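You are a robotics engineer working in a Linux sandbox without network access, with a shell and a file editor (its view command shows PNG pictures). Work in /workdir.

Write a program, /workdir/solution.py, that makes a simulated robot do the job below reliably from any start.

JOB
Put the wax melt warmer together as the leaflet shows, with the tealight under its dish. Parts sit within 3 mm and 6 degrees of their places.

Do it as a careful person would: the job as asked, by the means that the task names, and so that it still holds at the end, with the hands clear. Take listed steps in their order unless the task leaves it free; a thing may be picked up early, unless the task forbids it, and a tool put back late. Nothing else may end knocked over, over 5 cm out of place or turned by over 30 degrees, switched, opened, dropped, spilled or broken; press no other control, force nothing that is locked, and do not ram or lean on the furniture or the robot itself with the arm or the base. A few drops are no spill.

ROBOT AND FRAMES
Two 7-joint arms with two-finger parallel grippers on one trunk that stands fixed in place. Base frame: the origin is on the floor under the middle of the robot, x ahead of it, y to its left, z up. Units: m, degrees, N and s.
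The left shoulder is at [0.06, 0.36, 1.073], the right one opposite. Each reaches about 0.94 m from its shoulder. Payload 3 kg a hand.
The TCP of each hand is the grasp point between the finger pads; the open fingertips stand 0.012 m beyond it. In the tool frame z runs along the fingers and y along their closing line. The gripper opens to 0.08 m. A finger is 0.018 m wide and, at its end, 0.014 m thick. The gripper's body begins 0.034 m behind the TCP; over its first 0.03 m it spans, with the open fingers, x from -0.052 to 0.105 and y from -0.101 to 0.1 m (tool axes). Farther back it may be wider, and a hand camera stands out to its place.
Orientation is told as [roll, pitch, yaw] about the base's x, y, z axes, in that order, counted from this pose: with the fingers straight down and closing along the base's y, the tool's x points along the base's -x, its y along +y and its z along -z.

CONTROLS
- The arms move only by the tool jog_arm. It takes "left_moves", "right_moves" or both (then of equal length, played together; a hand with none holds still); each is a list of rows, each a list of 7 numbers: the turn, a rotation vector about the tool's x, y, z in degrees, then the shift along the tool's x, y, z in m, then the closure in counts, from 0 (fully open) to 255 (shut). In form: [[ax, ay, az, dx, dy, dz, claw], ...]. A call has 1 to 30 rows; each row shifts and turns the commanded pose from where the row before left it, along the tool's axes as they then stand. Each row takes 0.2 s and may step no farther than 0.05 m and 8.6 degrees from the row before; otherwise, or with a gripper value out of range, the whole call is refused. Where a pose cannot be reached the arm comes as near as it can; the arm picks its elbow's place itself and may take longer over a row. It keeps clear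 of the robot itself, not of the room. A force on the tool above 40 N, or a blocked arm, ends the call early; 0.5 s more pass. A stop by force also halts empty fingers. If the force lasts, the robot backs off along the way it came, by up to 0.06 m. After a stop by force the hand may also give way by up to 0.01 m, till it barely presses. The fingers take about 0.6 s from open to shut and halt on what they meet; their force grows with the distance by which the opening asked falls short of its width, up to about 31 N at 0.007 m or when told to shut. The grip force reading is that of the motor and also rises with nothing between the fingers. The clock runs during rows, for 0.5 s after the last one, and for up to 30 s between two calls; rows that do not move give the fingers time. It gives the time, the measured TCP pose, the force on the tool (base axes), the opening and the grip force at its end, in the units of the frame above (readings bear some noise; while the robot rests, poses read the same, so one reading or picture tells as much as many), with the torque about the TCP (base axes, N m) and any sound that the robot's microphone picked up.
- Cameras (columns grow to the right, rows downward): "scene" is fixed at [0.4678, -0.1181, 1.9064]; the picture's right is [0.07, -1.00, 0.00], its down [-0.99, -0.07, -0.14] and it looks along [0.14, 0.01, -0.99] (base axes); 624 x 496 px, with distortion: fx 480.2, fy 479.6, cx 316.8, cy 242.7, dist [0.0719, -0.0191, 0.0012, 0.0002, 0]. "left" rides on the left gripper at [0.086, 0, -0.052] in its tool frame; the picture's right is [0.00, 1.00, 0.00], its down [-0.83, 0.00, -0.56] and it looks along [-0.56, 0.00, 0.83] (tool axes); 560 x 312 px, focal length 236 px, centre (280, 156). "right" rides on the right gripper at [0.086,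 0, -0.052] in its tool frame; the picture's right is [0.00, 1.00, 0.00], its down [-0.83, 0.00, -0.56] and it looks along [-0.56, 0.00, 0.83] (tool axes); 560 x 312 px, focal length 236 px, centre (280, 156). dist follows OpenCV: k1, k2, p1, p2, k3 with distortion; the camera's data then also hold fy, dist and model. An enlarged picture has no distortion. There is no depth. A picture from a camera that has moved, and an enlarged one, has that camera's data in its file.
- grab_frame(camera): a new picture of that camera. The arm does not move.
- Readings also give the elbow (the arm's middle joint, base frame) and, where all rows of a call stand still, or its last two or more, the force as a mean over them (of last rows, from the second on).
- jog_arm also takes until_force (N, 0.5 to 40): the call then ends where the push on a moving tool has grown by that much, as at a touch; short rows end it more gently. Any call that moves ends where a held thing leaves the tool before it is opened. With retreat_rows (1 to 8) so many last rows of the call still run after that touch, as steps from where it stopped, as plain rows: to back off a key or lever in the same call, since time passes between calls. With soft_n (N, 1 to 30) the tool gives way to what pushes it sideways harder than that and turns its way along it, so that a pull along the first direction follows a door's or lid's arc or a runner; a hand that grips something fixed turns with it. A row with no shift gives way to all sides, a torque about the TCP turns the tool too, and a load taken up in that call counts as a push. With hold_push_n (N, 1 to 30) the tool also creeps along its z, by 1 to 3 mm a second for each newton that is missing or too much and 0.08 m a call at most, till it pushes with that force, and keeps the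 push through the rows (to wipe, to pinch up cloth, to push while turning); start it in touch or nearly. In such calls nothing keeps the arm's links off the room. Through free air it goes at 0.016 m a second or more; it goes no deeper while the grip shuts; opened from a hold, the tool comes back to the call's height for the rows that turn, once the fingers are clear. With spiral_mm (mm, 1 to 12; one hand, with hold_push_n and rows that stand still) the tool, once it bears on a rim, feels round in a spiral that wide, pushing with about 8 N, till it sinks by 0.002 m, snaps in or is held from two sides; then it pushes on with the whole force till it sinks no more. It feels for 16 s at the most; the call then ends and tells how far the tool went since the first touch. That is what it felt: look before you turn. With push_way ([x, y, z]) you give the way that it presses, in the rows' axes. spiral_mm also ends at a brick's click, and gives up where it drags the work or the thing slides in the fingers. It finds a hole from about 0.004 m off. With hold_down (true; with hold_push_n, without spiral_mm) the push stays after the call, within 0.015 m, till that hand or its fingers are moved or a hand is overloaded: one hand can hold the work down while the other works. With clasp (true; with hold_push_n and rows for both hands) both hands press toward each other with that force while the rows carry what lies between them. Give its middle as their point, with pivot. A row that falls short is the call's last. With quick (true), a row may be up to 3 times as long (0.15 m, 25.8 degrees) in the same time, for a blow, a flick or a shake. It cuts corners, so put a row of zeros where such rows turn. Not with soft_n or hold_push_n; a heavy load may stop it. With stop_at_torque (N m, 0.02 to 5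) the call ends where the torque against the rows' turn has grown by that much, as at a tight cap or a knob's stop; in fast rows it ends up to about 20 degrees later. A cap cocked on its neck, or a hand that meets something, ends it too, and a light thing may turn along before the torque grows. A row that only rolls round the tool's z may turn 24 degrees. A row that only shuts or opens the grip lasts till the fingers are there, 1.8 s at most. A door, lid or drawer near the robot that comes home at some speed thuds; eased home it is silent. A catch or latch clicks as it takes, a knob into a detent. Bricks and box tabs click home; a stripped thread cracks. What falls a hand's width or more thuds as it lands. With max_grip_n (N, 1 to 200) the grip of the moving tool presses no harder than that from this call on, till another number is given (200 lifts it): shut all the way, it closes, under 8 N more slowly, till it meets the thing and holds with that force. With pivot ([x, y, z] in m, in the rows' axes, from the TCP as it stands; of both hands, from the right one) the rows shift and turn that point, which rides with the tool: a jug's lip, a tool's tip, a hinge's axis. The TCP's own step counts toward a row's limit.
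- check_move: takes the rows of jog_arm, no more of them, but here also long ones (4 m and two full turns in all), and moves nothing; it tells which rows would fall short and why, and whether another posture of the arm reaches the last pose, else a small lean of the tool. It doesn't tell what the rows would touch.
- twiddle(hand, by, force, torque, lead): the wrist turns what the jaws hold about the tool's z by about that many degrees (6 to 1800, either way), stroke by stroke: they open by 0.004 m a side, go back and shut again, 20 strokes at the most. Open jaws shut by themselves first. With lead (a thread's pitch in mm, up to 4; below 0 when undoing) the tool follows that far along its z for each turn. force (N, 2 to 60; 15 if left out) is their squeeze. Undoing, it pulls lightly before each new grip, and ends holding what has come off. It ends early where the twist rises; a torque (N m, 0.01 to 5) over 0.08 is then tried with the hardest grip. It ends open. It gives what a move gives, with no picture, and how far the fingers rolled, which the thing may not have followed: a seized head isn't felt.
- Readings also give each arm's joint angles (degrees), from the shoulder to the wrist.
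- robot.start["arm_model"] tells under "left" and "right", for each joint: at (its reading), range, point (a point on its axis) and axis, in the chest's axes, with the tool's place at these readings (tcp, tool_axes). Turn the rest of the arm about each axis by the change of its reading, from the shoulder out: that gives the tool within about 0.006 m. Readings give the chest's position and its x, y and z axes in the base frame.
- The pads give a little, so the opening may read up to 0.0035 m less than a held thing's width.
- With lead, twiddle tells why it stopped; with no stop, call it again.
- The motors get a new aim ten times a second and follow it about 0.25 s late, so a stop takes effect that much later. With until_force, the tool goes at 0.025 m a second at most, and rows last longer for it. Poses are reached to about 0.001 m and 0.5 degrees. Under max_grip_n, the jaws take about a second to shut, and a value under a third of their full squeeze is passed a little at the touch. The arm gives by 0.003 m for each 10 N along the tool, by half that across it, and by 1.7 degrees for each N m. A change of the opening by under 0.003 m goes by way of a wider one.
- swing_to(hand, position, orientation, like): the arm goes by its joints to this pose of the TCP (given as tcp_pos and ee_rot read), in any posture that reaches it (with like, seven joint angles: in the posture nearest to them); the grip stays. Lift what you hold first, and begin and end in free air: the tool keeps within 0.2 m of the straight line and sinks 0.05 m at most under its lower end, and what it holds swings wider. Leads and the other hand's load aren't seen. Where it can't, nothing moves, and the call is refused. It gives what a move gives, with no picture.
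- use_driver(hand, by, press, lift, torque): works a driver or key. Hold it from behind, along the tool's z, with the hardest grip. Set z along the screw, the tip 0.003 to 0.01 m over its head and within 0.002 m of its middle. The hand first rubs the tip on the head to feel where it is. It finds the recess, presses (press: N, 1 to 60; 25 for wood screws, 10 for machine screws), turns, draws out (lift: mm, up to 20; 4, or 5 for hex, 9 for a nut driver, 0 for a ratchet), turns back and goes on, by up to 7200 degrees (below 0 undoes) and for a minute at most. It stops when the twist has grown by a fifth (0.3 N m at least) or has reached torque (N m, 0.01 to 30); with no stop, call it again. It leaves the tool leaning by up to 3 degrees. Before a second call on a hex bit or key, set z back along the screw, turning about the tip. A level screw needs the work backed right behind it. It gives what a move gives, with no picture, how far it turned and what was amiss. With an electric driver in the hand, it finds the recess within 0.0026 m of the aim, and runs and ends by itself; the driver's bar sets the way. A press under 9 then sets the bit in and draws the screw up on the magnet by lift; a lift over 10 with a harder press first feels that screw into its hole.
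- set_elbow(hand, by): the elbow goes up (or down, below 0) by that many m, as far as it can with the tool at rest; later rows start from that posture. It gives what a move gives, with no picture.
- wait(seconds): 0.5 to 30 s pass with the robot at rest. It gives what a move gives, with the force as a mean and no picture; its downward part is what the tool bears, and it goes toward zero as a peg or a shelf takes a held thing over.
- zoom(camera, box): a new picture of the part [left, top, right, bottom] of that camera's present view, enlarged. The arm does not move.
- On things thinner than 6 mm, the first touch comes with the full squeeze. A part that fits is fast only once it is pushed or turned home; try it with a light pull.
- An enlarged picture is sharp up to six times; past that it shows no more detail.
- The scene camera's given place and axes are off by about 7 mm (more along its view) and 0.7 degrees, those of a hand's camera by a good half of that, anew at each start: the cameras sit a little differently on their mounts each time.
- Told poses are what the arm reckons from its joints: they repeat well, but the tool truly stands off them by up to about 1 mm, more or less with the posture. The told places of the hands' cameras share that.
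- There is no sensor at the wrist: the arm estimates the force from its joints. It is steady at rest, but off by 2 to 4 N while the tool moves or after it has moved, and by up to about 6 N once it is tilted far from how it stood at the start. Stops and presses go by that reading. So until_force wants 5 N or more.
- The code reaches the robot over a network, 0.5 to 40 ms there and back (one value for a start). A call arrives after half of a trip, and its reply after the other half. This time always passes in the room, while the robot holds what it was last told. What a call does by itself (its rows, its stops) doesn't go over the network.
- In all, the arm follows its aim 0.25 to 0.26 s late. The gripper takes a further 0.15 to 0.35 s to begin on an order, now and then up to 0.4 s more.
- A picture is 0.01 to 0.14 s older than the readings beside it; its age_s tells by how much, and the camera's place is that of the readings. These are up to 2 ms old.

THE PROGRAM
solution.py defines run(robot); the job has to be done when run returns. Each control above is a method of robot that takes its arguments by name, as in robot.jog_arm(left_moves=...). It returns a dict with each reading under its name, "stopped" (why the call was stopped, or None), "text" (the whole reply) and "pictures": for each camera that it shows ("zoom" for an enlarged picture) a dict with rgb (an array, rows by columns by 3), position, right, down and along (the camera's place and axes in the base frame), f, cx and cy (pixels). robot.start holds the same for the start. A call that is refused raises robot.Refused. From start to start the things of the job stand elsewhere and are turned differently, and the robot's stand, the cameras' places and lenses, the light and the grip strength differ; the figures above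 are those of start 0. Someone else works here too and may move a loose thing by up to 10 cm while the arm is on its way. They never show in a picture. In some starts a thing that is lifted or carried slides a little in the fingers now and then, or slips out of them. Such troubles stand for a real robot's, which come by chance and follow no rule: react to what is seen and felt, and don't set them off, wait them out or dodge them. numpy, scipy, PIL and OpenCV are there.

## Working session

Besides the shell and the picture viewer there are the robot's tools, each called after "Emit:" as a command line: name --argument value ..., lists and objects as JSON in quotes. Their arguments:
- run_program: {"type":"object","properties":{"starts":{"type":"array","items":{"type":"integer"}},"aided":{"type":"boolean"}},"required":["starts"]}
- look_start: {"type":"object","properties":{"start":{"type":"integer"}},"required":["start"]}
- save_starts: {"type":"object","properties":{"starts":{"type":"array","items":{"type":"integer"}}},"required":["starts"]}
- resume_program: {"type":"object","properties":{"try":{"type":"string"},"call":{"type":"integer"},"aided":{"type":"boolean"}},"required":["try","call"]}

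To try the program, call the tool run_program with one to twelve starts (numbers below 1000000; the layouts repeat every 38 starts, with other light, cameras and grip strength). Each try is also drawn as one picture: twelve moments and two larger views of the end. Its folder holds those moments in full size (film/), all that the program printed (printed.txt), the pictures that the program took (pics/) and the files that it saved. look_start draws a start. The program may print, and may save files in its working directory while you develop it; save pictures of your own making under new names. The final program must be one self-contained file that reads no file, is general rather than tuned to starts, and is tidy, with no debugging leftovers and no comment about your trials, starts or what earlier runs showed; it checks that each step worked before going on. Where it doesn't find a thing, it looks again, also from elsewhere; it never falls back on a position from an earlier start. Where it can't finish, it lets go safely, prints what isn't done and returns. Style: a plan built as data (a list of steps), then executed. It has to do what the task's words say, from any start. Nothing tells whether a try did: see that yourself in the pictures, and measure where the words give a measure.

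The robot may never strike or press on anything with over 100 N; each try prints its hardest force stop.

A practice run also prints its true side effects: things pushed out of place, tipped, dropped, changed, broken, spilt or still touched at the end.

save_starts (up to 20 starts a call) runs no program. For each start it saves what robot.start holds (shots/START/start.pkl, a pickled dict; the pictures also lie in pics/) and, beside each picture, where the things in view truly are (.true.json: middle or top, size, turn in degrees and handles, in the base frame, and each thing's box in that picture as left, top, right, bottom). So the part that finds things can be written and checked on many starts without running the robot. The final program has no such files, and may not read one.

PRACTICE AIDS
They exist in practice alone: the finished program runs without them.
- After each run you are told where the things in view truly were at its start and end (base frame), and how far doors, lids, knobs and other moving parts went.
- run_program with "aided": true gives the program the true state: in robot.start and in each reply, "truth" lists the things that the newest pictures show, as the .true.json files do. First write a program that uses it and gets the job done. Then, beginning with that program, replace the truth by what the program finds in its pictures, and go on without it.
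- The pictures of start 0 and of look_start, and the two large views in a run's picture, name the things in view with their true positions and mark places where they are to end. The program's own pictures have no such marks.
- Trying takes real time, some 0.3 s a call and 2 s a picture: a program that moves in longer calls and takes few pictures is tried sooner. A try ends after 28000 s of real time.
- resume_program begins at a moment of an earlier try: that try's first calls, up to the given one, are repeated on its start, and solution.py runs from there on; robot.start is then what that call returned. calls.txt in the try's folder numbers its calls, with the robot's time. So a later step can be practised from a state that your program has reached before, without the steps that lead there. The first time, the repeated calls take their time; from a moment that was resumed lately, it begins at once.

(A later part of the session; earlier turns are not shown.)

```bash
cd /workdir && ls && wc -l src/* dev/* && cat src/d_job.py
```

```text
build.sh
dev
pics
runs
shots
solution.py
src
start0
tmp
  203 src/a_geometry.py
  460 src/b_vision.py
  311 src/c_motion.py
  413 src/d_job.py
   54 dev/common.py
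   21 dev/e1.py
   27 dev/e2.py
   31 dev/e3.py
   12 dev/e4.py
   98 dev/wrap.py
 1630 total

# ----------------------------------------------------------------------------------------- the job

@dataclass(frozen=True)
class Seat:
    """Where a part belongs: the middle of its foot in the frame of the warmer base."""
    shape: Shape
    foot: tuple


@dataclass(frozen=True)
class Step:
    """Fill so many of these seats."""
    words: str
    seats: tuple
    count: int = 1


# The counter is surveyed from these points (x, y), each with the point that the camera looks at.
STATIONS = (((0.44, -0.52), (0.76, -0.28)), ((0.60, -0.38), (0.76, -0.26)), ((0.58, -0.06), (0.76, -0.15)),
            ((0.44, 0.08), (0.76, -0.13)), ((0.37, -0.21), (0.73, -0.21)))
FURTHER_STATIONS = (((0.48, -0.08), (0.68, 0.08)), ((0.46, 0.10), (0.68, 0.04)),
                    ((0.48, -0.36), (0.70, -0.52)), ((0.50, -0.60), (0.72, -0.48)))
SURVEY_HEIGHT = 0.35
CLEAR_HEIGHT = COUNTER + 0.21
LYING = circle(1.0, 0.0, 12)


class Workbench:
    """What is known about the things on the counter, and the looks that keep it up to date."""

    def __init__(self, robot):
        self.robot = robot
        self.arm = Arm(robot, "right")
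        self.camera = Camera()
        self.random = np.random.default_rng(0)
        self.calibrated = False
        self.base = self.leaflet = self.wide_view = self.patch = None
        self.seated, self.loose = {}, []
        self.wood = np.empty((0, 3))
        self.load = None            # the held part, in the tool frame

    @property
    def warmer(self):
        return [self.base, *self.seated.values()] if self.base else []

    @property
    def things(self):
        return self.warmer + self.loose

    @property
    def counter(self):
        return self.base.pose[2, 3] if self.base else COUNTER

    def place_of(self, seat):
        return self.base.pose @ shift(*seat.foot)

    def obstacles(self, without=None):
        points = [self.wood] + [thing.skin for thing in self.things if thing is not without]
        if self.leaflet is not None:
            length, width = LEAFLET_SIZE
            face = np.mgrid[0:length:0.01, -width / 2 - 0.01:width / 2 + 0.015:0.01, 0.003:0.004].reshape(3, -1).T
            points.append(carry(self.leaflet, face))
        return Obstacles(np.vstack(points), self.counter)

    def before_leaflet(self, points):
        """Which points cannot belong to the pictures printed on the leaflet."""
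        _, left, out = np.moveaxis(carry(inv(self.leaflet), points), -1, 0)
        return (out > 0.008) | (abs(left) > LEAFLET_SIZE[1] / 2 - 0.6 * out)

    def travel(self, goal, opening=FULL_OPENING):
        """Take the hand to a pose; an empty hand takes the opening once it is clear of everything."""
        openings = [self.arm.opening] if self.load else [self.arm.opening, opening]
        up, across, down = self.obstacles().route(self.arm.pose, goal, openings, self.load)
        if abs(openings[-1] - openings[0]) > 0.002:
            self.arm.go(up + across)
            self.arm.open_to(opening)
            self.arm.go(down)
        else:
            self.arm.go(up + across + down)

    def look(self, things=()):
        """A picture from the hand at rest, enlarged to the things if any are given."""
        self.arm.rest()
        self.check_grip()
        held = self.load and Thing(self.load.shape, self.arm.pose @ self.load.pose)
        if not things:
            picture = self.robot.grab_frame(camera="right")["pictures"]["right"]
            self.wide_view = View(picture, self.camera, self.arm.opening, held)
            return self.wide_view
        lens = self.wide_view
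        pixels = lens.project(carry(lens.tool @ inv(self.arm.pose), np.vstack([thing.skin for thing in things])))
        size = np.array(lens.clear.shape[::-1])
        half = size / 2 * np.clip(((np.ptp(pixels, axis=0) + 36) / size).max(), 0.25, 1)
        middle = np.clip((pixels.min(0) + pixels.max(0)) / 2, half, size - half)
        box = [int(edge) for edge in np.r_[middle - half, middle + half]]
        return View(self.robot.zoom(camera="right", box=box)["pictures"]["zoom"], self.camera, self.arm.opening, held)

    def close_looks(self, things, sides, elevation, distance=0.2, enlarged=True):
        """Pictures of the things from several sides."""
        points = np.vstack([thing.skin for thing in things])
        middle = (points.min(0) + points.max(0)) / 2
        opening = self.arm.opening if self.load else FULL_OPENING
        views = []
        for side in sorted(sides, reverse=bool(yaw_of(self.arm.pose) > heading(middle - SHOULDER))):
            side += self.random.uniform(-8, 8)
            self.travel(self.obstacles().viewpoint(middle, side, elevation, distance, opening, self.load))
            views.append(self.look(things if enlarged else ()))
        return views

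    def rise(self):
        """Take the hand straight up over everything."""
        pose = self.arm.pose
        if pose[2, 3] < CLEAR_HEIGHT:
            self.arm.go([within_reach(step) for step in sweep(pose, raised(pose, CLEAR_HEIGHT - pose[2, 3]), 0.02)])

    def check_grip(self):
        if self.load and not -0.0035 < self.arm.opening - HOLDS[self.load.shape].width < 0.005:
            name, self.load = self.load.shape.name, None
            raise Setback(f"the fingers do not hold the {name}")

    def survey(self, seats, stations):
        """Look over the counter and find everything anew; of the seats, only the given ones can be filled."""
        self.rise()
        views = []
        for eye, target in stations:
            eye = eye + self.random.uniform(-0.015, 0.015, 2)
            sight = unit(np.r_[target - eye, -SURVEY_HEIGHT])
            camera = shift(*eye, COUNTER + SURVEY_HEIGHT) @ turn(z=heading(sight)) @ turn(y=tilt_of(sight)) @ turn(z=90)
            self.travel(within_reach(camera @ inv(CAMERA_MOUNT)))
            views.append(self.look())
        if not self.calibrated:
            self.camera.offset = np.zeros(6)
            calibrate(self.camera, views, reaches=WIDE)
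        space = Space(views)
        leaflet = space.find_leaflet()
        self.leaflet = self.leaflet if leaflet is None else leaflet
        if self.leaflet is None:
            raise Setback("the leaflet is not to be seen")
        self.find_warmer(space)
        self.loose = []
        for shape in (DISH, RING, TEALIGHT):
            if all(seat.shape is not shape for seat in self.seated):
                self.loose += filter(None, [space.find_round(shape, self.before_leaflet, self.things)])
        self.loose += space.find_legs(3, self.before_leaflet, self.things)
        self.wood = space.find_wood()
        if not self.calibrated:
            self.calibrate(views)
            points = np.vstack([thing.skin for thing in self.things])
            self.patch = points[:, :2].min(0), points[:, :2].max(0)
        self.inspect(seats)

    def find_warmer(self, space):
        """Find the base anew; which of its holes have legs is left to the next inspection."""
        seats = [seat for seat in self.seated if seat.shape is not LEG]
        base = space.find_base([Thing(seat.shape, shift(*seat.foot)) for seat in seats], self.before_leaflet)
        if base is None:
            raise Setback("the warmer base is not to be seen")
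        self.base = base
        self.seated = {seat: Thing(seat.shape, self.place_of(seat)) for seat in seats}

    def calibrate(self, far_views):
        """Refine the camera's mount on the base and the ring, seen from far and near."""
        near_views = self.close_looks([self.base], (-55, 0, 55), 55)
        sightings = [(Thing(thing.shape, thing.pose), far_views) for thing in self.things if thing.shape.holes]
        fit([self.base], near_views, LEVEL, WIDE)
        calibrate(self.camera, far_views, [*sightings, (self.base, near_views)], WIDE)
        if min(agreement([self.base], [view], self.loose) for view in near_views) < 0.5:
            raise Setback("the pictures of the warmer base do not agree")
        self.calibrated = True
        for thing in self.loose:
            fit([thing], far_views, ANY_WAY, covers=self.things)
        self.wood = Space(far_views).find_wood()

    def inspect(self, seats):
        """Measure the warmer from close by and find out which of the seats hold their parts."""
        roofed = any(seat.shape is RING for seat in seats)
        parts = [Thing(seat.shape, self.place_of(seat)) for seat in seats]
        views = self.close_looks([self.base, *parts], (-42, 42), 31 if roofed else 46)
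        covers = self.things
        fit([self.base], views, LEVEL, WIDE, covers=covers)
        if min(agreement([self.base], [view], covers) for view in views) < 0.4:
            raise Setback("the warmer base is not where it was seen")
        before, self.seated = self.seated, {}
        for seat in seats:
            part = Thing(seat.shape, self.place_of(seat))
            same = [thing for thing in covers if thing.shape is seat.shape and part.distance(thing.middle) < 0.005]
            score = fit([part], views, ANY_WAY, covers=[thing for thing in covers if thing not in same])
            if score > 0.45 and self.sits(part, seat):
                self.seated[seat] = part
                self.loose = [thing for thing in self.loose if thing not in same]
            elif seat in before:
                self.loose.append(before[seat])
        for seat in before.keys() - self.seated.keys():
            raise Setback(f"the {seat.shape.name} does not sit in its place")

    def sits(self, part, seat):
        proper = Thing(seat.shape, self.place_of(seat))
        return norm(part.middle - proper.middle) < 0.0028 and tilt_of(part.axis) < 5

    def examine(self, part):
        """Measure a loose part from close by, and which way round it lies."""
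        views = self.close_looks([part], (-40, 40), 62 if part.shape is RING else 52)
        covers = [thing for thing in self.things if thing is not part]
        ways = sorted([part, flipped(part)], key=lambda way: -way.axis[2])[:1 if part.shape is RING else 2]
        slides = (0.0, -0.009, 0.009, -0.018, 0.018) if part.shape is LEG else (0.0,)
        ways = [Thing(part.shape, way.pose @ shift(z=slide)) for way in ways for slide in slides]
        trust = 0.3 if part.shape is TEALIGHT else 0.05
        scores = [fit([way], views, ANY_WAY, WIDE, covers=covers) + trust * way.axis[2] for way in ways]
        part.pose = ways[int(np.argmax(scores))].pose
        if part.shape.holes:
            turn_to_holes(part, views, covers)
        fit([part], views, ANY_WAY, covers=covers)
        if min(agreement([part], [view], covers) for view in views) < 0.4:
            raise Setback(f"the {part.shape.name} is not where it was seen")


class Fitter(Workbench):
    """Picks the parts up and puts them in."""

    def goals(self, seat):
        return spun([self.place_of(seat)], HOLDS[seat.shape].spin)

    def choose(self, part, goals):
        """The best (grasp, goal) for the part that the robot can reach, or None."""
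        for grasp, goal in transfers(part, goals, self.obstacles(part)):
            if self.arm.reaches([part.pose @ grasp, raised(goal @ grasp, HOLDS[part.shape].depth + ENTRY)]):
                return grasp, goal
        return None

    def pick(self, part, grasp):
        hold, name = HOLDS[part.shape], part.shape.name
        self.travel(raised(part.pose @ grasp, HOVER), hold.width + hold.room)
        seen = part.middle
        if fit([part], [self.look()], SLIDING, covers=self.things) < 0.3 or norm(part.middle - seen) > 0.005:
            raise Setback(f"the {name} is no longer where it was")
        self.arm.settle(raised(part.pose @ grasp, HOVER))
        self.arm.lower(HOVER, 0.005)
        if self.arm.pose[2, 3] - (part.pose @ grasp)[2, 3] > 0.0035:
            raise Setback(f"the fingers met something on their way to the {name}")
        if fit([Thing(part.shape, part.pose)], [self.look()], SLIDING) < 0.25:
            raise Setback(f"the {name} is not between the fingers")
        self.arm.open_to(0.0, max_grip_n=hold.squeeze)
        self.arm.rest()
        if not -0.0035 < self.arm.opening - hold.width < 0.004:
            self.arm.open_to(hold.width + hold.room)
            raise Setback(f"the fingers did not close properly on the {name}")
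        self.loose.remove(part)
        self.load = Thing(part.shape, inv(self.arm.pose) @ part.pose)

    def measure_load(self, view):
        """Find how the part lies in the fingers now."""
        if fit([view.held], [view], IN_HAND, WIDE, self.arm.pose) < 0.4:
            raise Setback(f"the {self.load.shape.name} has shifted in the fingers")
        self.load.pose = inv(self.arm.pose) @ view.held.pose

    def learn_from_touch(self, level):
        """The held part's foot has touched at this level: that tells how far from the camera it is."""
        if not HOLDS[self.load.shape].offset:
            foot = self.load.pose[:3, 3]
            sight = unit(foot - CAMERA_MOUNT[:3, 3])
            further = (level - carry(self.arm.pose, foot)[2]) / (self.arm.pose[2, :3] @ sight)
            self.load.pose = shift(*sight * np.clip(further, -0.008, 0.008)) @ self.load.pose

    def hover(self, seat):
        """Carry the held part over its seat and measure both there; gives the turn that it goes in at."""
        shape, hold = seat.shape, HOLDS[seat.shape]
        _, index = best_goal(shape, inv(self.load.pose), self.goals(seat), self.obstacles())
        if index is None:
            raise Setback(f"the {shape.name} cannot be put in as it is held")
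        self.travel(raised(self.goals(seat)[index] @ inv(self.load.pose), hold.depth + ENTRY))
        view, seen = self.look(), self.base.middle
        self.measure_load(view)
        if fit(self.warmer, [view], SLIDING, covers=self.things) < 0.35 or norm(self.base.middle - seen) > 0.004:
            raise Setback("the warmer base is no longer where it was")
        return self.goals(seat)[index] @ inv(self.load.pose)

    def put_in(self, seat):
        """Line the held part up with its seat and lower it until it sits."""
        shape, hold = seat.shape, HOLDS[seat.shape]
        for _ in range(4):
            tool = self.hover(seat)
            self.arm.settle(raised(tool, hold.depth + 0.005), self.load.pose[:3, 3])
            self.arm.lower(hold.depth + 0.011, 0.002)
            self.arm.rest()
            self.check_grip()
            if self.arm.pose[2, 3] - tool[2, 3] < 0.4 * hold.depth:
                self.seated[seat] = Thing(shape, self.place_of(seat))
                self.release()
                return
            self.learn_from_touch(self.place_of(seat)[2, 3] + hold.depth)
            self.arm.go(sweep(self.arm.pose, raised(self.arm.pose, ENTRY), 0.01))
        raise Setback(f"the {shape.name} does not go into its place")

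    def resting_places(self, shape, axes, obstacles):
        """Poses for a part on bare counter, with its axis along one of the axes; those with most room first."""
        low, high = self.patch
        spots = np.mgrid[low[0] + 0.03:high[0]:0.01, low[1] + 0.01:high[1] - 0.01:0.01, 0:1].reshape(3, -1).T
        room = obstacles.tree.query(spots + UP * (self.counter + 0.01))[0]
        score = np.minimum(room, 0.1) - 0.1 * norm(spots[:, :2] - (low + high) / 2, axis=1) - 0.1 * spots[:, 0]
        poses = []
        for _ in range(8):
            spot = spots[score.argmax()]
            score[norm(spots - spot, axis=1) < 0.04] = -np.inf
            for axis in axes:
                thing = thing_at(shape, spot, axis)
                thing.pose = raised(thing.pose, self.counter - thing.skin[:, 2].min())
                if obstacles.thing_gap(thing) > 0.012:
                    poses.append(thing.pose)
        return poses

    def lay(self, goal):
        """Set the held part down on the counter by touch."""
        self.travel(raised(goal @ inv(self.load.pose), 0.025))
        self.arm.lower(0.035)
        self.arm.rest()
        self.check_grip()
        self.loose.append(Thing(self.load.shape, self.arm.pose @ self.load.pose))
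        self.release()

    def put_down(self):
        """Free the hand: set its load down level if it can, else as it hangs."""
        self.rise()
        self.check_grip()
        shape, obstacles = self.load.shape, self.obstacles()
        for axes in ([UP, *LYING] if shape is LEG else [UP], [self.arm.pose[:3, :3] @ self.load.axis]):
            goals = spun(self.resting_places(shape, axes, obstacles), 15)
            _, index = best_goal(shape, inv(self.load.pose), goals, obstacles)
            if index is not None:
                return self.lay(goals[index])
        raise Setback(f"there is no room to set the {shape.name} down")

    def stopover(self, part, seat):
        """A (grasp, goal) that lays the part where it can be taken to its seat from, or None."""
        obstacles = self.obstacles(part)
        places = self.resting_places(part.shape, LYING if part.shape is LEG else [UP], obstacles)
        stops = [Thing(part.shape, pose) for pose in (spun(places, 30) if part.shape is RING else places)]
        for stop in sorted(stops, key=lambda stop: least_costs(stop, self.goals(seat))[2].min(initial=np.inf))[:30]:
            if transfers(stop, self.goals(seat), obstacles):
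                way = self.choose(part, spun([stop.pose], HOLDS[part.shape].spin))
                if way:
                    return way
        return None

    def release(self):
        hold, self.load = HOLDS[self.load.shape], None
        self.arm.open_to(hold.width + hold.room)
        self.arm.go([within_reach(pose) for pose in sweep(self.arm.pose, raised(self.arm.pose, HOVER), 0.015)])

    def fill(self, step, seats):
        """One go at a step: fetch a part, put it in and check the warmer."""
        shape = step.seats[0].shape
        parts = sorted((part for part in self.loose if part.shape is shape),
                       key=lambda part: norm(part.middle - self.base.middle))
        if not parts:
            raise Setback(f"no {shape.name} is to be seen")
        seat = max((seat for seat in step.seats if seat not in self.seated),
                   key=lambda seat: norm(self.place_of(seat)[:3, 3] - parts[-1].middle))
        for part in parts:
            self.examine(part)
            if way := self.choose(part, self.goals(seat)):
                self.pick(part, way[0])
                self.put_in(seat)
                return self.inspect(seats)
            if way := self.stopover(part, seat):
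                self.pick(part, way[0])
                return self.lay(way[1])
        raise Setback(f"the hand cannot get at the {shape.name}")

    def done(self, step):
        return sum(seat in self.seated for seat in step.seats) >= step.count


RECESS = (Seat(TEALIGHT, (0.0, 0.0, 0.016)),)
SOCKETS = tuple(Seat(LEG, (x, y, 0.006)) for x, y, _ in LEG_CIRCLE)
PINS = (Seat(RING, (0.0, 0.0, 0.092)),)
BORE = (Seat(DISH, (0.0, 0.0, 0.084)),)

PLAN = [Step("put the tealight into the base's recess", RECESS),
        Step("stand the first leg in the base", SOCKETS, 1),
        Step("stand the second leg in the base", SOCKETS, 2),
        Step("stand the third leg in the base", SOCKETS, 3),
        Step("lay the carrier ring on the legs' pins", PINS),
        Step("set the melt dish into the ring", BORE)]
MOST_GOES = 45
MOST_GOES_AT_A_STEP = 8


def run(robot):
    left = Arm(robot, "left")
    left.follow(sweep(left.pose, shift(0.36, 0.36, 1.27) @ FINGERS_DOWN))
    fitter = Fitter(robot)
    seats, goes, setbacks = [], Counter(), 1
    step = PLAN[0]
    while step and goes[step] < MOST_GOES_AT_A_STEP:
        goes[step] += 1
        try:
            if fitter.load:
                fitter.put_down()
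            if setbacks:
                fitter.survey(seats, STATIONS + FURTHER_STATIONS * (setbacks > 1))
            step = next((step for step in PLAN if not fitter.done(step)), None)
            if step:
                seats += [seat for seat in step.seats if seat not in seats]
                fitter.fill(step, seats)
            step = next((step for step in PLAN if not fitter.done(step)), None)
            setbacks = 0
        except (Setback, robot.Refused) as setback:
            print(f"Setback: {setback}")
            setbacks += 1
    for step in PLAN:
        if not fitter.done(step):
            print(f"Not done: {step.words}")
```

```bash
cd /workdir && cat src/c_motion.py && cat build.sh && cat dev/wrap.py
```

```text
# ------------------------------------------------------------------------------------------ the arm

SHOULDER = np.array([0.06, -0.36, 1.073])
UPPER_ARM, FOREARM, WRIST_OFFSET, HAND_LENGTH = 0.327, 0.393, 0.088, 0.207
LONGEST_STRETCH = 0.708             # from the shoulder to the wrist
YAW_MIDDLE, YAW_PLAY = 44.0, 150.0  # the hand's turn, counted from the arm's heading
STEEPEST_TILT = 56.0
TOUCH = 8.0                         # N


class Setback(Exception):
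    """A step did not go as planned; the room has to be looked at again."""


def raised(pose, height):
    return shift(z=height) @ pose


def wrist_of(tools):
    """The points of the arm's last joint and of the one before it."""
    axis = tools[..., :3, 2]
    last = tools[..., :3, 3] - HAND_LENGTH * axis
    back = SHOULDER - last
    return last, last + WRIST_OFFSET * unit(back - axis * (back * axis).sum(-1, keepdims=True))


def stretch_of(tools):
    return norm(wrist_of(tools)[1] - SHOULDER, axis=-1)


def yaw_of(tools):
    """The hand's turn about its own axis, unwrapped to the range of the last joint."""
    yaw = np.degrees(np.arctan2(-tools[..., 1, 0] - tools[..., 0, 1], tools[..., 1, 1] - tools[..., 0, 0]))
    middle = heading(tools[..., :3, 3] - SHOULDER) + YAW_MIDDLE
    return middle + wrap(yaw - middle)


def strain(tools):
    """How awkward poses of the tool are for the right arm; inf where it cannot take them."""
    yaw = yaw_of(tools) - heading(tools[..., :3, 3] - SHOULDER)
    tilt, stretch = tilt_of(-tools[..., :3, 2]), stretch_of(tools)
    possible = (stretch < LONGEST_STRETCH) & (abs(yaw - YAW_MIDDLE) < YAW_PLAY) & (tilt < STEEPEST_TILT)
    return np.where(possible, (tilt / 40) ** 2 + (yaw / 130) ** 2 + 0.6 * ramp(stretch, 0.685, 0.71), np.inf)


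def within_reach(tool):
    """The pose, drawn toward the shoulder as far as it needs."""
    toward = unit((SHOULDER - tool[:3, 3]) * [1, 1, 0])
    for _ in range(3):
        tool = shift(*toward * max(stretch_of(tool) - LONGEST_STRETCH, 0)) @ tool
    return tool


def sweep(start, end, step=0.045, turn_step=8.0):
    """Poses from start to end that set out and arrive gently; the hand's lean and turn change separately."""
    leans = np.array([turn_of(lean_to(-pose[:3, 2])) for pose in (start, end)])
    ends = np.column_stack([[start[:3, 3], end[:3, 3]], leans, [yaw_of(start), yaw_of(end)]])
    change = ends[1] - ends[0]
    count = int(np.ceil(1.5 * max(norm(change[:3]) / step, norm(change[3:]) / turn_step))) + 1
    shares = np.linspace(0, 1, count + 1)[1:, None]
    return [shift(*row[:3]) @ turn(*row[3:6]) @ turn(z=row[6]) @ FINGERS_DOWN
            for row in ends[0] + shares ** 2 * (3 - 2 * shares) * change]


class Arm:
    """One arm, moved by steps that count from its measured pose."""

    def __init__(self, robot, side):
        self.robot, self.side, self.claw = robot, side, 0
        self.read(robot.start)

    def read(self, reply):
        roll, pitch, yaw = reply[f"{self.side}_ee_rot"]
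        self.pose = shift(*reply[f"{self.side}_tcp_pos"]) @ turn(z=yaw) @ turn(y=pitch) @ turn(x=roll) @ FINGERS_DOWN
        self.opening = reply[f"{self.side}_opening"]

    def rows(self, poses):
        steps = [inv(before) @ after for before, after in zip([self.pose, *poses], poses)]
        return [[*map(float, turn_of(step)), *map(float, step[:3, 3]), self.claw] for step in steps]

    def follow(self, poses, **options):
        """Run through closely spaced poses; gives why the arm stopped early, or None."""
        rows = self.rows(poses)
        for first in range(0, len(rows), 30):
            reply = self.robot.jog_arm(**{f"{self.side}_moves": rows[first:first + 30]}, **options)
            self.read(reply)
            if reply["stopped"]:
                return reply["stopped"]
        return None

    def go(self, poses):
        stopped = self.follow(poses)
        if stopped or norm(self.pose[:3, 3] - poses[-1][:3, 3]) > 0.02:
            raise Setback(stopped or "the arm fell short of a pose")

    def settle(self, goal, tip=(0.0, 0.0, 0.0)):
        """Go to a pose close by, until the given point of the tool frame is where it should be."""
        for _ in range(3):
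            if norm(carry(goal, tip) - carry(self.pose, tip)) < 0.0004 and norm(turn_of(inv(goal) @ self.pose)) < 0.4:
                return
            self.go(sweep(self.pose, goal, 0.01, 4.0))

    def lower(self, depth, step=0.003):
        """Go straight down until the depth is reached or something is touched; gives why it stopped, or None."""
        depths = np.linspace(0, depth, int(np.ceil(abs(depth) / step)) + 1)[1:]
        return self.follow([raised(self.pose, -down) for down in depths], until_force=TOUCH)

    def open_to(self, width, **options):
        self.claw = int(np.clip(round(255 * (1 - width / FULL_OPENING)), 0, 255))
        self.follow([self.pose], **options)

    def rest(self):
        self.read(self.robot.wait(seconds=0.5))

    def reaches(self, corners):
        """Whether the robot reckons that the tool gets through these poses, one after the other."""
        poses = [pose for start, end in zip([self.pose, *corners], corners) for pose in sweep(start, end, 0.3, 60.0)]
        rows = self.rows([within_reach(pose) for pose in poses])
        return "fall short" not in self.robot.check_move(**{f"{self.side}_moves": rows[:30]})["text"]


# ---------------------------------------------------------------------------------------- planning

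def box_gap(boxes, points):
    if not len(points):
        return np.inf
    outside = np.maximum(abs(points[:, None] - boxes[:, :3]) - boxes[:, 3:6], 0)
    return (np.sqrt((outside ** 2).sum(2).min(0)) - boxes[:, 6]).min()


class Obstacles:
    """The counter and points on everything that stands on it."""

    def __init__(self, points, counter):
        self.points, self.counter, self.tree = points, counter, cKDTree(points)
        self.judged = {}

    def near(self, middle, radius):
        return self.points[((self.points - middle) ** 2).sum(1) < radius ** 2]

    def gap_to_boxes(self, tool, boxes, radius):
        lowest = carry(tool, boxes[:, :3])[:, 2] - boxes[:, 3:6] @ abs(tool[2, :3]) - boxes[:, 6]
        return min(lowest.min() - self.counter, box_gap(boxes, carry(inv(tool), self.near(tool[:3, 3], radius))))

    def finger_gap(self, tool, opening):
        return self.gap_to_boxes(tool, finger_boxes(opening), opening / 2 + 0.06)

    def arm_gap(self, tool):
        """The room round the gripper's body, its camera, the wrist and the forearm."""
        last, wrist = wrist_of(tool)
        along = unit(SHOULDER - wrist)
        stretch = min(norm(SHOULDER - wrist), LONGEST_STRETCH)
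        bend = np.arccos((FOREARM ** 2 + stretch ** 2 - UPPER_ARM ** 2) / (2 * FOREARM * stretch))
        forearm = along * np.cos(bend) + unit(UP - along * along[2]) * np.sin(bend)
        across = 0.05 * unit(np.cross(tool[:3, 2], wrist - last))
        joints = wrist + np.array([across, -across, 0 * forearm, 0.07 * forearm, 0.14 * forearm, 0.21 * forearm])
        arm = min(self.tree.query(joints, distance_upper_bound=0.1)[0].min(), joints[:, 2].min() - self.counter)
        return min(arm - 0.06, self.gap_to_boxes(tool, BODY_BOXES, 0.19))

    def thing_gap(self, thing):
        points = self.near(thing.middle, np.hypot(thing.shape.radius, thing.shape.height / 2) + 0.05)
        return thing.distance(points).min(initial=0.05)

    def free(self, tool, openings, load, margin):
        """Whether the hand and its load, a thing in the tool frame, keep the margin."""
        if load:
            carried = Thing(load.shape, tool @ load.pose)
            if min(self.thing_gap(carried), carried.skin[:, 2].min() - self.counter) < margin:
                return False
        return all(self.finger_gap(tool, opening) > margin for opening in openings) and self.arm_gap(tool) > margin

    def tightness(self, tool, opening):
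        """How narrow the way straight down to a pose is; inf where the hand does not fit."""
        key = (opening, *np.round(tool[:3, 3] * 2000), *np.round(tool[:3, :3].ravel() * 50))
        if key not in self.judged:
            self.judged[key] = self.judge(tool, opening)
        return self.judged[key]

    def judge(self, tool, opening):
        fingers = arm = np.inf
        for height in (0.0, 0.02, 0.05):
            fingers = min(fingers, self.finger_gap(raised(tool, height), opening))
            if fingers < -0.0003:
                return np.inf
            arm = min(arm, self.arm_gap(raised(tool, height)))
            if arm < 0.006:
                return np.inf
        return 0.6 * ramp(fingers, 0.005, 0.0) + ramp(arm, 0.018, 0.006)

    def route(self, start, goal, openings, load):
        """The lowest clear way, as three runs of poses: up, across and down."""
        pace = (0.022, 6.0) if load else (0.042, 8.0)
        for level, bow in product(np.arange(min(start[2, 3], goal[2, 3]), 1.3, 0.008), (0.0, 0.025, 0.05)):
            first, last = (within_reach(raised(pose, max(level - pose[2, 3], 0))) for pose in (start, goal))
            if bow > (0.4 * norm(last[:3, 3] - first[:3, 3]) if load else 0):
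                continue
            if all(self.free(pose, openings, load, 0.012) for pose in crossing(first, last, bow, (0.02, 8.0))):
                return ([within_reach(pose) for pose in sweep(start, first, 0.6 * pace[0])],
                        list(crossing(first, last, bow, pace))[1:],
                        [within_reach(pose) for pose in sweep(last, goal, 0.6 * pace[0])])
        raise Setback("there is no clear way for the hand")

    def viewpoint(self, target, side, elevation, distance, opening, load):
        """A clear pose from which the camera sees the target about as asked, a little over the picture's middle."""
        ahead = heading(target - SHOULDER)
        for further, lower, inward in sorted(product(range(7), range(4), range(3)), key=sum):
            camera = (shift(*target) @ turn(z=ahead + side * (1 - inward / 4)) @ turn(y=90 + elevation - 7 * lower)
                      @ shift(z=-distance - 0.03 * further) @ turn(y=-20 if load else -7) @ turn(z=90))
            tool = camera @ inv(CAMERA_MOUNT)
            if np.isfinite(strain(tool)) and self.free(tool, [opening], load, 0.025):
                return tool
        raise Setback("there is no clear place to look from")


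def crossing(first, last, bow, pace):
    """Poses from first to last on a line that is bowed away from the counter's front edge."""
    yield first
    length = max(norm(last[:3, 3] - first[:3, 3]), 1e-6)
    for pose in sweep(first, last, *pace):
        yield within_reach(shift(x=bow * np.sin(np.pi * norm(pose[:3, 3] - first[:3, 3]) / length)) @ pose)


@dataclass(frozen=True)
class Hold:
    """How a kind of part is held and put in."""
    width: float            # between the pads
    room: float             # by which the fingers open beyond that
    offset: float           # of the grip from the part's axis
    heights: tuple          # of the grip on the part, the best first
    bites: tuple            # how far the fingertips go past the grip, the best first
    most_tilt: float        # of the fingers against the part's axis
    squeeze: float          # N
    spin: int               # the part may be put in at any multiple of this angle
    depth: float            # how far it sinks into its seat


HOLDS = {TEALIGHT: Hold(0.038, 0.014, 0.0, (0.012,), (0.005,), 48, 15, 15, 0.006),
         LEG: Hold(0.010, 0.014, 0.0, (0.076, 0.062), (0.013, 0.004), 56, 200, 15, 0.016),
         RING: Hold(0.0305, 0.012, 0.0468, (0.004,), (0.007, 0.004), 40, 200, 120, 0.014),
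         DISH: Hold(0.005, 0.014, 0.0385, (0.027,), (0.0055,), 32, 200, 15, 0.022)}
HOVER = 0.04                        # over a grip
ENTRY = 0.012                       # over the mouth of a seat


def grips_on(part):
    """Tool poses that hold the part, and what each costs."""
    hold = HOLDS[part.shape]
    frame = shift(*part.pose[:3, 3]) @ turn(z=heading(part.axis)) @ turn(y=tilt_of(part.axis))
    spins = np.array([turn(z=spin) for spin in range(0, 360, 10 if hold.offset else 15)])
    tilts = np.array([turn(y=tilt) for tilt in np.arange(-hold.most_tilt, hold.most_tilt + 1, 8.0)])
    poses, costs = [], []
    for (rank, height), side in product(enumerate(hold.heights), {hold.offset, -hold.offset}):
        tools = (frame @ spins[:, None] @ shift(y=side, z=height) @ FINGERS_DOWN @ tilts).reshape(-1, 4, 4)
        tools = tools[tilt_of(-tools[:, :3, 2]) < STEEPEST_TILT]
        down = -tools[:, 2, :3]
        corner = np.column_stack([np.clip(2 * down[:, 0], -1, 1), np.zeros(len(tools)), np.ones(len(tools))])
        for grade, bite in enumerate(hold.bites):
            out = np.maximum(PAD_HALF * (abs(down[:, 0]) + down[:, 2]) - bite, 0) / (corner * down).sum(1)
            contact = UP * PAD_MIDDLE + corner * out[:, None]
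            moved = tools.copy()
            moved[:, :3, 3] -= (tools[:, :3, :3] @ contact[..., None])[..., 0]
            poses.append(moved)
            costs.append(0.4 * rank + 0.3 * grade + 3 * abs(down[:, 1]) + strain(moved) / 2
                         + strain(raised(moved, HOVER)) / 2)
    return np.concatenate(poses), np.concatenate(costs)


def spun(poses, step):
    """The poses at every multiple of the angle about their axes."""
    return np.array([pose @ turn(z=spin) for pose in poses for spin in range(0, 360, step)]).reshape(-1, 4, 4)


def least_costs(part, goals):
    """Grasps in the part's frame, what each costs, and the least that it can cost up to one of the goals."""
    tools, costs = grips_on(part)
    grasps, costs = inv(part.pose) @ tools[np.isfinite(costs)], costs[np.isfinite(costs)]
    return grasps, costs, costs + strain(raised(goals[:, None] @ grasps, HOLDS[part.shape].depth + ENTRY)).min(0)


def best_goal(shape, grasp, goals, obstacles, bound=np.inf):
    """Of the goals, poses for a part held by the grasp, the easiest: (cost, index)."""
    hold = HOLDS[shape]
    tools = goals @ grasp
    costs = strain(tools) / 2 + strain(raised(tools, hold.depth + ENTRY)) / 2
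    best = bound, None
    for index in np.argsort(costs):
        if costs[index] >= best[0]:
            break
        cost = costs[index] + obstacles.tightness(tools[index], hold.width + hold.room)
        if cost < best[0]:
            best = cost, index
    return best


def transfers(part, goals, obstacles, enough=12):
    """Ways to take the part to one of the goals, the best first, as (grasp in the part's frame, goal)."""
    hold = HOLDS[part.shape]
    grasps, costs, least = least_costs(part, goals)
    found = []
    for index in np.argsort(least)[:np.isfinite(least).sum()]:
        bound = min(way[0] for way in found) + 0.2 if found else np.inf
        if least[index] > bound or len(found) >= 10 * enough:
            break
        cost = costs[index] + obstacles.tightness(part.pose @ grasps[index], hold.width + hold.room)
        if cost < bound:
            rest, goal = best_goal(part.shape, grasps[index], goals, obstacles, bound - cost)
            if goal is not None:
                found.append((cost + rest, grasps[index], goals[goal]))
    return [way[1:] for way in sorted(found, key=lambda way: way[0])[:enough]]

#!/bin/bash
cd /workdir
cat src/a_geometry.py <(echo) src/b_vision.py src/c_motion.py src/d_job.py > solution.py
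[ "$1" = final ] || cat dev/wrap.py $1 >> solution.py
python -c "import ast;ast.parse(open('solution.py').read())"; wc -l solution.py


# ======================= development wrapper (not part of the final file) =======================
import builtins, pickle, time, traceback
np.set_printoptions(suppress=True, linewidth=200, precision=1)
_G = {}
_SH = {'warmer base': BASE, 'white tealight': TEALIGHT, 'brass leg': LEG, 'carrier ring': RING, 'melt dish': DISH}
class _Rec:
    def __init__(s, robot):
        s.robot = robot; s.start = robot.start; s.Refused = robot.Refused; s.calls = []; s.t = 0; s.truth = []; s.last = {}; s.r = robot.start
    def __getattr__(s, name):
        def call(**k):
            try: r = getattr(s.robot, name)(**k)
            except s.Refused as e:
                s.calls.append((name, k, str(e))); _log('REFUSED', name, e); raise
            q = dict(r)
            if q.get('pictures'): q['pictures'] = {c: {a: b for a, b in p.items() if a != 'rgb'} for c, p in q['pictures'].items()}
            s.calls.append((name, k, q)); s.t = r.get('t', s.t)
            if 'right_tcp_pos' in r: s.r = r
            if r.get('stopped'): _log('  stopped:', r['stopped'][:90], r['right_tcp_pos'], r['right_ft_force'])
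            for l in r['text'].split('\n'):
                if 'sound' in l or 'short' in l: _log('  text:', l[:200])
            if name in ('grab_frame', 'zoom') and r.get('truth'):
                s.truth = r['truth']
                for t in s.truth:
                    if t['name'] == 'brass leg': continue
                    o = s.last.get(t['name']); s.last[t['name']] = t
                    if o and norm(np.subtract(o['centre'], t['centre'])) > .0035 and not (_F and (_F[0].load and _F[0].load.shape is _SH.get(t['name']) or any(q.shape is _SH.get(t['name']) for q in _F[0].seated))):
                        _log('  TRUTH MOVED', t['name'], o['centre'], o['yaw'], '->', t['centre'], t['yaw'], t['tilt'])
            return r
        return call
_R = []; _F = []; _L = []; _OUT = []
def _log(*a):
    _L.append('%3d %6.1f ' % (len(_R[0].calls), _R[0].t) + ' '.join(map(str, a)))
def print(*a):
    _log('PRINT', *a); _OUT.append(' '.join(map(str, a))[:70])
def _cmp(th):
    T = [t for t in _R[0].truth if _SH.get(t['name']) is th.shape]
    m = th.middle + th.axis * (.00275 if th.shape is TEALIGHT else 0)
    s = '%s@%s t%.1f' % (th.shape.name.split()[-1], (m * 1e3).round().astype(int), tilt_of(th.axis))
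    if not T: return s
    t = min(T, key=lambda t: norm(t['centre'] - m))
    return s + '/%s e%s' % (t['tilt'], (m - t['centre']) * 1e3) + (' y%.1f' % wrap(heading(th.pose[:3, 0]) - t['yaw'] - 90, 120) if th.shape.holes else '')
_S = []
_agreement = agreement
def agreement(things, *a, **k):
    v = _agreement(things, *a, **k); _S.append('%s%.2f' % (things[0].shape.name.split()[-1][0], v)); return v
def _hook(cls, name, after):
    f = getattr(cls, name, None)
    if f is None: return
    def g(s, *a, **k):
        if isinstance(s, Workbench): _F[:] = [s]
        t0 = time.process_time(); n = len(_S); r = None
        try:
            r = f(s, *a, **k); return r
        finally:
            try: _log(name, '(%.1fs)' % (time.process_time() - t0), after(s, r, *a), '|', ' '.join(_S[n:][-14:]))
            except Exception as e: _log(name, 'log error', repr(e))
            del _S[n:]
    setattr(cls, name, g)
def _inhand(s, th, first=False):
    T = [t for t in _R[0].truth if _SH.get(t['name']) is th.shape]
    if not T: return ''
    t = min(T, key=lambda t: norm(t['centre'] - s.arm.pose[:3, 3])); v = np.r_[carry(inv(s.arm.pose), t['centre']) * 1e3, wrap(t['yaw'] - yaw_of(s.arm.pose))]
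    if first: _G['v'] = v; return ''
    return ' TRUE slid %s' % (v - _G['v'])
def _tool(p): return '%s yaw%.0f tilt%.0f s%.3f' % ((p[:3, 3] * 1e3).round(1), yaw_of(p), tilt_of(-p[:3, 2]), stretch_of(p))
_hook(Workbench, 'survey', lambda s, r, *a: '; '.join(map(_cmp, s.things)))
_hook(Workbench, 'calibrate', lambda s, r, *a: '[%.2f %.2f %.2f] [%.3f %.3f %.3f] %s' % (*s.camera.offset[:3] * 1e3, *np.degrees(s.camera.offset[3:]), _cmp(s.base)))
_hook(Workbench, 'inspect', lambda s, r, *a: '; '.join(map(_cmp, s.warmer)))
_sits = Workbench.sits
def _s(s, part, seat):
    r = _sits(s, part, seat)
    if not r: _log('  not sitting', _cmp(part))
    return r
Workbench.sits = _s
_hook(Workbench, 'examine', lambda s, r, p, *a: _cmp(p))
_hook(Fitter, 'choose', lambda s, r, p, *a: r and _tool(p.pose @ r[0]) + ' -> ' + _tool(r[1] @ r[0]))
_hook(Fitter, 'pick', lambda s, r, p, g: '%s off%s open %s' % (_cmp(p), (s.arm.pose - p.pose @ g)[:3, 3] * 1e3, s.arm.opening) + _inhand(s, p, True))
_ml = Fitter.measure_load
def _m(s, *a):
    b = s.load.pose; m = s.load.middle; r = _ml(s, *a); s._d = 'slid %s %s' % ((s.load.middle - m) * 1e3, turn_of(s.load.pose @ inv(b))); return r
Fitter.measure_load = _m
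_hook(Fitter, 'measure_load', lambda s, r, *a: _cmp(Thing(s.load.shape, s.arm.pose @ s.load.pose)) + ' ' + s.__dict__.pop('_d', '') + _inhand(s, s.load))
_hook(Fitter, 'put_in', lambda s, r, *a: _cmp(s.base))
_hook(Fitter, 'stopover', lambda s, r, *a: bool(r))
_hook(Fitter, 'put_down', lambda s, r, *a: '')
_hook(Arm, 'lower', lambda s, r, *a: _tool(s.pose) + (' foot %s' % (carry(inv(_F[0].base.pose) @ s.pose, _F[0].load.pose[:3, 3]) * 1e3) if _F[0].load else ''))
_run = run
def run(robot, save=True):
    _R[:] = [_Rec(robot)]; _F[:] = []; _L[:] = []; _OUT[:] = []
    try: _run(_R[0])
    except Exception:
        _log(traceback.format_exc()); _OUT.append('CRASH ' + traceback.format_exc()[-200:])
    if save:
        open('log.txt', 'w').write('\n'.join(_L) + '\n')
        pickle.dump(({k: v for k, v in robot.start.items() if k != 'pictures'}, _R[0].calls), open('calls.pkl', 'wb'))
        builtins.print(' | '.join(_OUT).replace('Setback: the ', '')[:200] or 'ok')
```

```bash
cd /workdir && cat src/a_geometry.py
```

```text
"""Assemble the wax melt warmer: tealight, three legs, carrier ring, melt dish.

The right hand does the work.  Its camera is calibrated on the finger pads and the parts, and every
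part is located by fitting its outline to pictures from several sides.  PLAN, at the end of the file,
lists the leaflet's steps; each is repeated until the pictures show the part in its place.

Poses are 4 x 4 matrices in the robot's base frame; lengths are in m.
"""
from collections import Counter
from dataclasses import dataclass
from functools import cached_property
from itertools import chain, islice, product

import cv2
import numpy as np
from scipy.spatial import cKDTree
from scipy.spatial.transform import Rotation

# ---------------------------------------------------------------------------------------- geometry

UP = np.array([0.0, 0.0, 1.0])
inv = np.linalg.inv
norm = np.linalg.norm


def shift(x=0.0, y=0.0, z=0.0):
    pose = np.eye(4)
    pose[:3, 3] = x, y, z
    return pose


def turn(x=0.0, y=0.0, z=0.0):
    """The turn by a rotation vector in degrees."""
    pose = np.eye(4)
    pose[:3, :3] = cv2.Rodrigues(np.radians([x, y, z]))[0]
    return pose


def turn_of(pose):
    return Rotation.from_matrix(pose[:3, :3]).as_rotvec(degrees=True)


def carry(pose, points):
    return np.asarray(points) @ pose[:3, :3].T + pose[:3, 3]


def unit(vectors):
    return vectors / np.maximum(norm(vectors, axis=-1, keepdims=True), 1e-12)


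def heading(vector):
    return np.degrees(np.arctan2(vector[..., 1], vector[..., 0]))


def wrap(angle, period=360.0):
    return (angle + period / 2) % period - period / 2


def tilt_of(axis):
    return np.degrees(np.arccos(np.clip(axis[..., 2], -1, 1)))


def lean_to(axis):
    """The shortest turn that takes z to the axis."""
    return turn(z=heading(axis)) @ turn(y=tilt_of(axis)) @ turn(z=-heading(axis))


def circle(radius, z, count=48, x=0.0, y=0.0):
    angles = np.arange(count) * 2 * np.pi / count
    return np.column_stack([x + radius * np.cos(angles), y + radius * np.sin(angles), np.full(count, z)])


def ramp(value, zero, one):
    return np.clip((value - zero) / (one - zero), 0, 1)


# ------------------------------------------------------------------------------------------- parts

@dataclass(frozen=True)
class Shape:
    """A turned part.  Its frame has the origin in the middle of its foot and z along its axis."""
    name: str
    tone: str
    sections: tuple         # convex pieces, each a run of (radius, z)
    bore: float = 0.0       # radius of the opening right through its middle
    holes: tuple = ()       # the three holes on the leg circle: (radius, lower z, upper z)
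    top: tuple = ()         # the upper face as a run of (radius, z), where it is not flat

    @cached_property
    def radius(self):
        return max(r for section in self.sections for r, _ in section)

    @cached_property
    def height(self):
        return self.sections[-1][-1][1]

    @cached_property
    def skin(self):
        """Points all over its surface."""
        corners = [(self.bore, 0.0), *sum(self.sections, ()), *(self.top or [(self.bore, self.height)])]
        profile = [point for a, b in zip(corners, corners[1:])
                   for point in np.linspace(a, b, 2 + int(norm(np.subtract(a, b)) / 0.006))[1:]]
        return np.vstack([circle(r, z, max(8, int(r * 1100))) for r, z in profile])


BASE = Shape("warmer base", "grey", (((0.064, 0.0), (0.065, 0.001), (0.065, 0.021), (0.064, 0.022)),),
             holes=(0.006, 0.0216, 0.0216),
             top=((0.021, 0.022), (0.020, 0.017), (0.0, 0.017)))
TEALIGHT = Shape("tealight", "wax", (((0.019, 0.0), (0.019, 0.016)),))
LEG = Shape("brass leg", "brass", (((0.004, 0.0), (0.005, 0.001), (0.005, 0.086)),
                                   ((0.003, 0.086), (0.003, 0.096), (0.0015, 0.1))))
RING = Shape("carrier ring", "black", (((0.061, 0.0), (0.062, 0.001), (0.062, 0.007), (0.061, 0.008)),),
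             bore=0.0325, holes=(0.0035, 0.001, 0.007))
DISH = Shape("melt dish", "green", (((0.028, 0.0), (0.032, 0.004), (0.032, 0.016)),
                                    ((0.040, 0.016), (0.041, 0.017), (0.041, 0.031), (0.040, 0.032))),
             top=((0.037, 0.032), (0.037, 0.020), (0.028, 0.020), (0.028, 0.004), (0.0, 0.004)))

LEG_CIRCLE = circle(0.05, 0.0, 3)
WAX = (0.0187, 0.015, 0.016)        # radius, the wax's height and that of the rim round it
RACK_HEIGHT = 0.026
COUNTER = 0.91                      # nominal height; the true one is measured at the warmer base

# The leaflet leans back on its stand.  On its face, (up the slope, to the left) count from the middle
# of its lower edge; the printed dishes and ring are the marks that it is found by.
LEAFLET_SIZE = (0.30, 0.42)
LEAFLET_SLOPE = 62.0
LEAFLET_MARKS = (("green", 0.069, -0.126, 0.024), ("black", 0.069, -0.126, 0.044),
                 ("green", 0.113, 0.025, 0.014), ("green", 0.093, 0.152, 0.008))


@dataclass(eq=False)
class Thing:
    shape: Shape
    pose: np.ndarray

    @property
    def axis(self):
        return self.pose[:3, 2]

    @property
    def middle(self):
        return carry(self.pose, UP * self.shape.height / 2)

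    @property
    def skin(self):
        return carry(self.pose, self.shape.skin)

    def distance(self, points):
        """How far the points are outside the cylinder that encloses it."""
        local = carry(inv(self.pose), points)
        half = self.shape.height / 2
        return np.hypot(np.maximum(np.hypot(local[..., 0], local[..., 1]) - self.shape.radius, 0),
                        np.maximum(abs(local[..., 2] - half) - half, 0))

    def hides(self, eye, points, margin=0.001):
        """Which of the points lie behind it or in it, seen from the eye."""
        eye = carry(inv(self.pose), eye)
        rays = carry(inv(self.pose), points) - eye + 1e-9
        faces = np.array([[-margin], [self.shape.height + margin]])
        enter, leave = np.sort(np.clip((faces - eye[2]) / rays[:, 2], 0, 1), 0)
        nearest = np.clip(-rays[:, :2] @ eye[:2] / (rays[:, :2] ** 2).sum(1), enter, leave)
        radii = norm(eye[:2] + np.stack([enter, leave, nearest])[..., None] * rays[:, :2], axis=2)
        return (leave > enter) & (radii[2] < self.shape.radius + margin) & (radii.max(0) > self.shape.bore - margin)


def thing_at(shape, middle, axis=UP):
    return Thing(shape, shift(*middle) @ lean_to(axis) @ shift(z=-shape.height / 2))


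def flipped(thing):
    return thing_at(thing.shape, thing.middle, -thing.axis)


# ---------------------------------------------------------------------------------------- the hand

FINGERS_DOWN = np.diag([-1.0, 1.0, -1.0, 1.0])
CAMERA_MOUNT = shift(0.0863, 0.0, -0.0511) @ turn(y=-34.2) @ turn(z=90)
FULL_OPENING = 0.08
PAD_MIDDLE = 0.003                  # along the tool's z
PAD_HALF = 0.009

# Rounded boxes in the tool frame: middle, half sizes, rounding.  A finger's y counts from its pad's face.
FINGER_BOXES = np.array([[0.0, 0.007, 0.003, 0.007, 0.005, 0.007, 0.002],
                         [0.0, 0.0135, -0.011, 0.008, 0.0045, 0.004, 0.002],
                         [0.0, 0.0185, -0.025, 0.0085, 0.0065, 0.008, 0.002]])
BODY_BOXES = np.array([[0.0, 0.0, -0.067, 0.015, 0.097, 0.027, 0.006],
                       [-0.038, 0.0, -0.065, 0.015, 0.045, 0.020, 0.0],
                       [0.0945, 0.0, -0.0665, 0.0, 0.006, 0.0, 0.021],
                       [0.05, 0.0, -0.086, 0.03, 0.008, 0.015, 0.0],
                       [0.0, 0.0, -0.19, 0.02, 0.03, 0.06, 0.035]])

# Straight edges of a pad as the camera sees them, y from the pad's face, running round the pad.
PAD_EDGES = np.array([[[0.0073, 0.0015, 0.0110], [0.0073, 0.0075, 0.0110]],
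                      [[0.0087, 0.0096, 0.0080], [0.0087, 0.0096, -0.0040]],
                      [[0.0065, 0.0078, -0.0060], [-0.0055, 0.0078, -0.0060]],
                      [[-0.0084, 0.0070, -0.0054], [-0.0084, 0.0020, -0.0054]]])


def finger_boxes(opening):
    one = FINGER_BOXES + [0, opening / 2, 0, 0, 0, 0, 0]
    return np.vstack([one, one * [1, -1, 1, 1, 1, 1, 1]])
```

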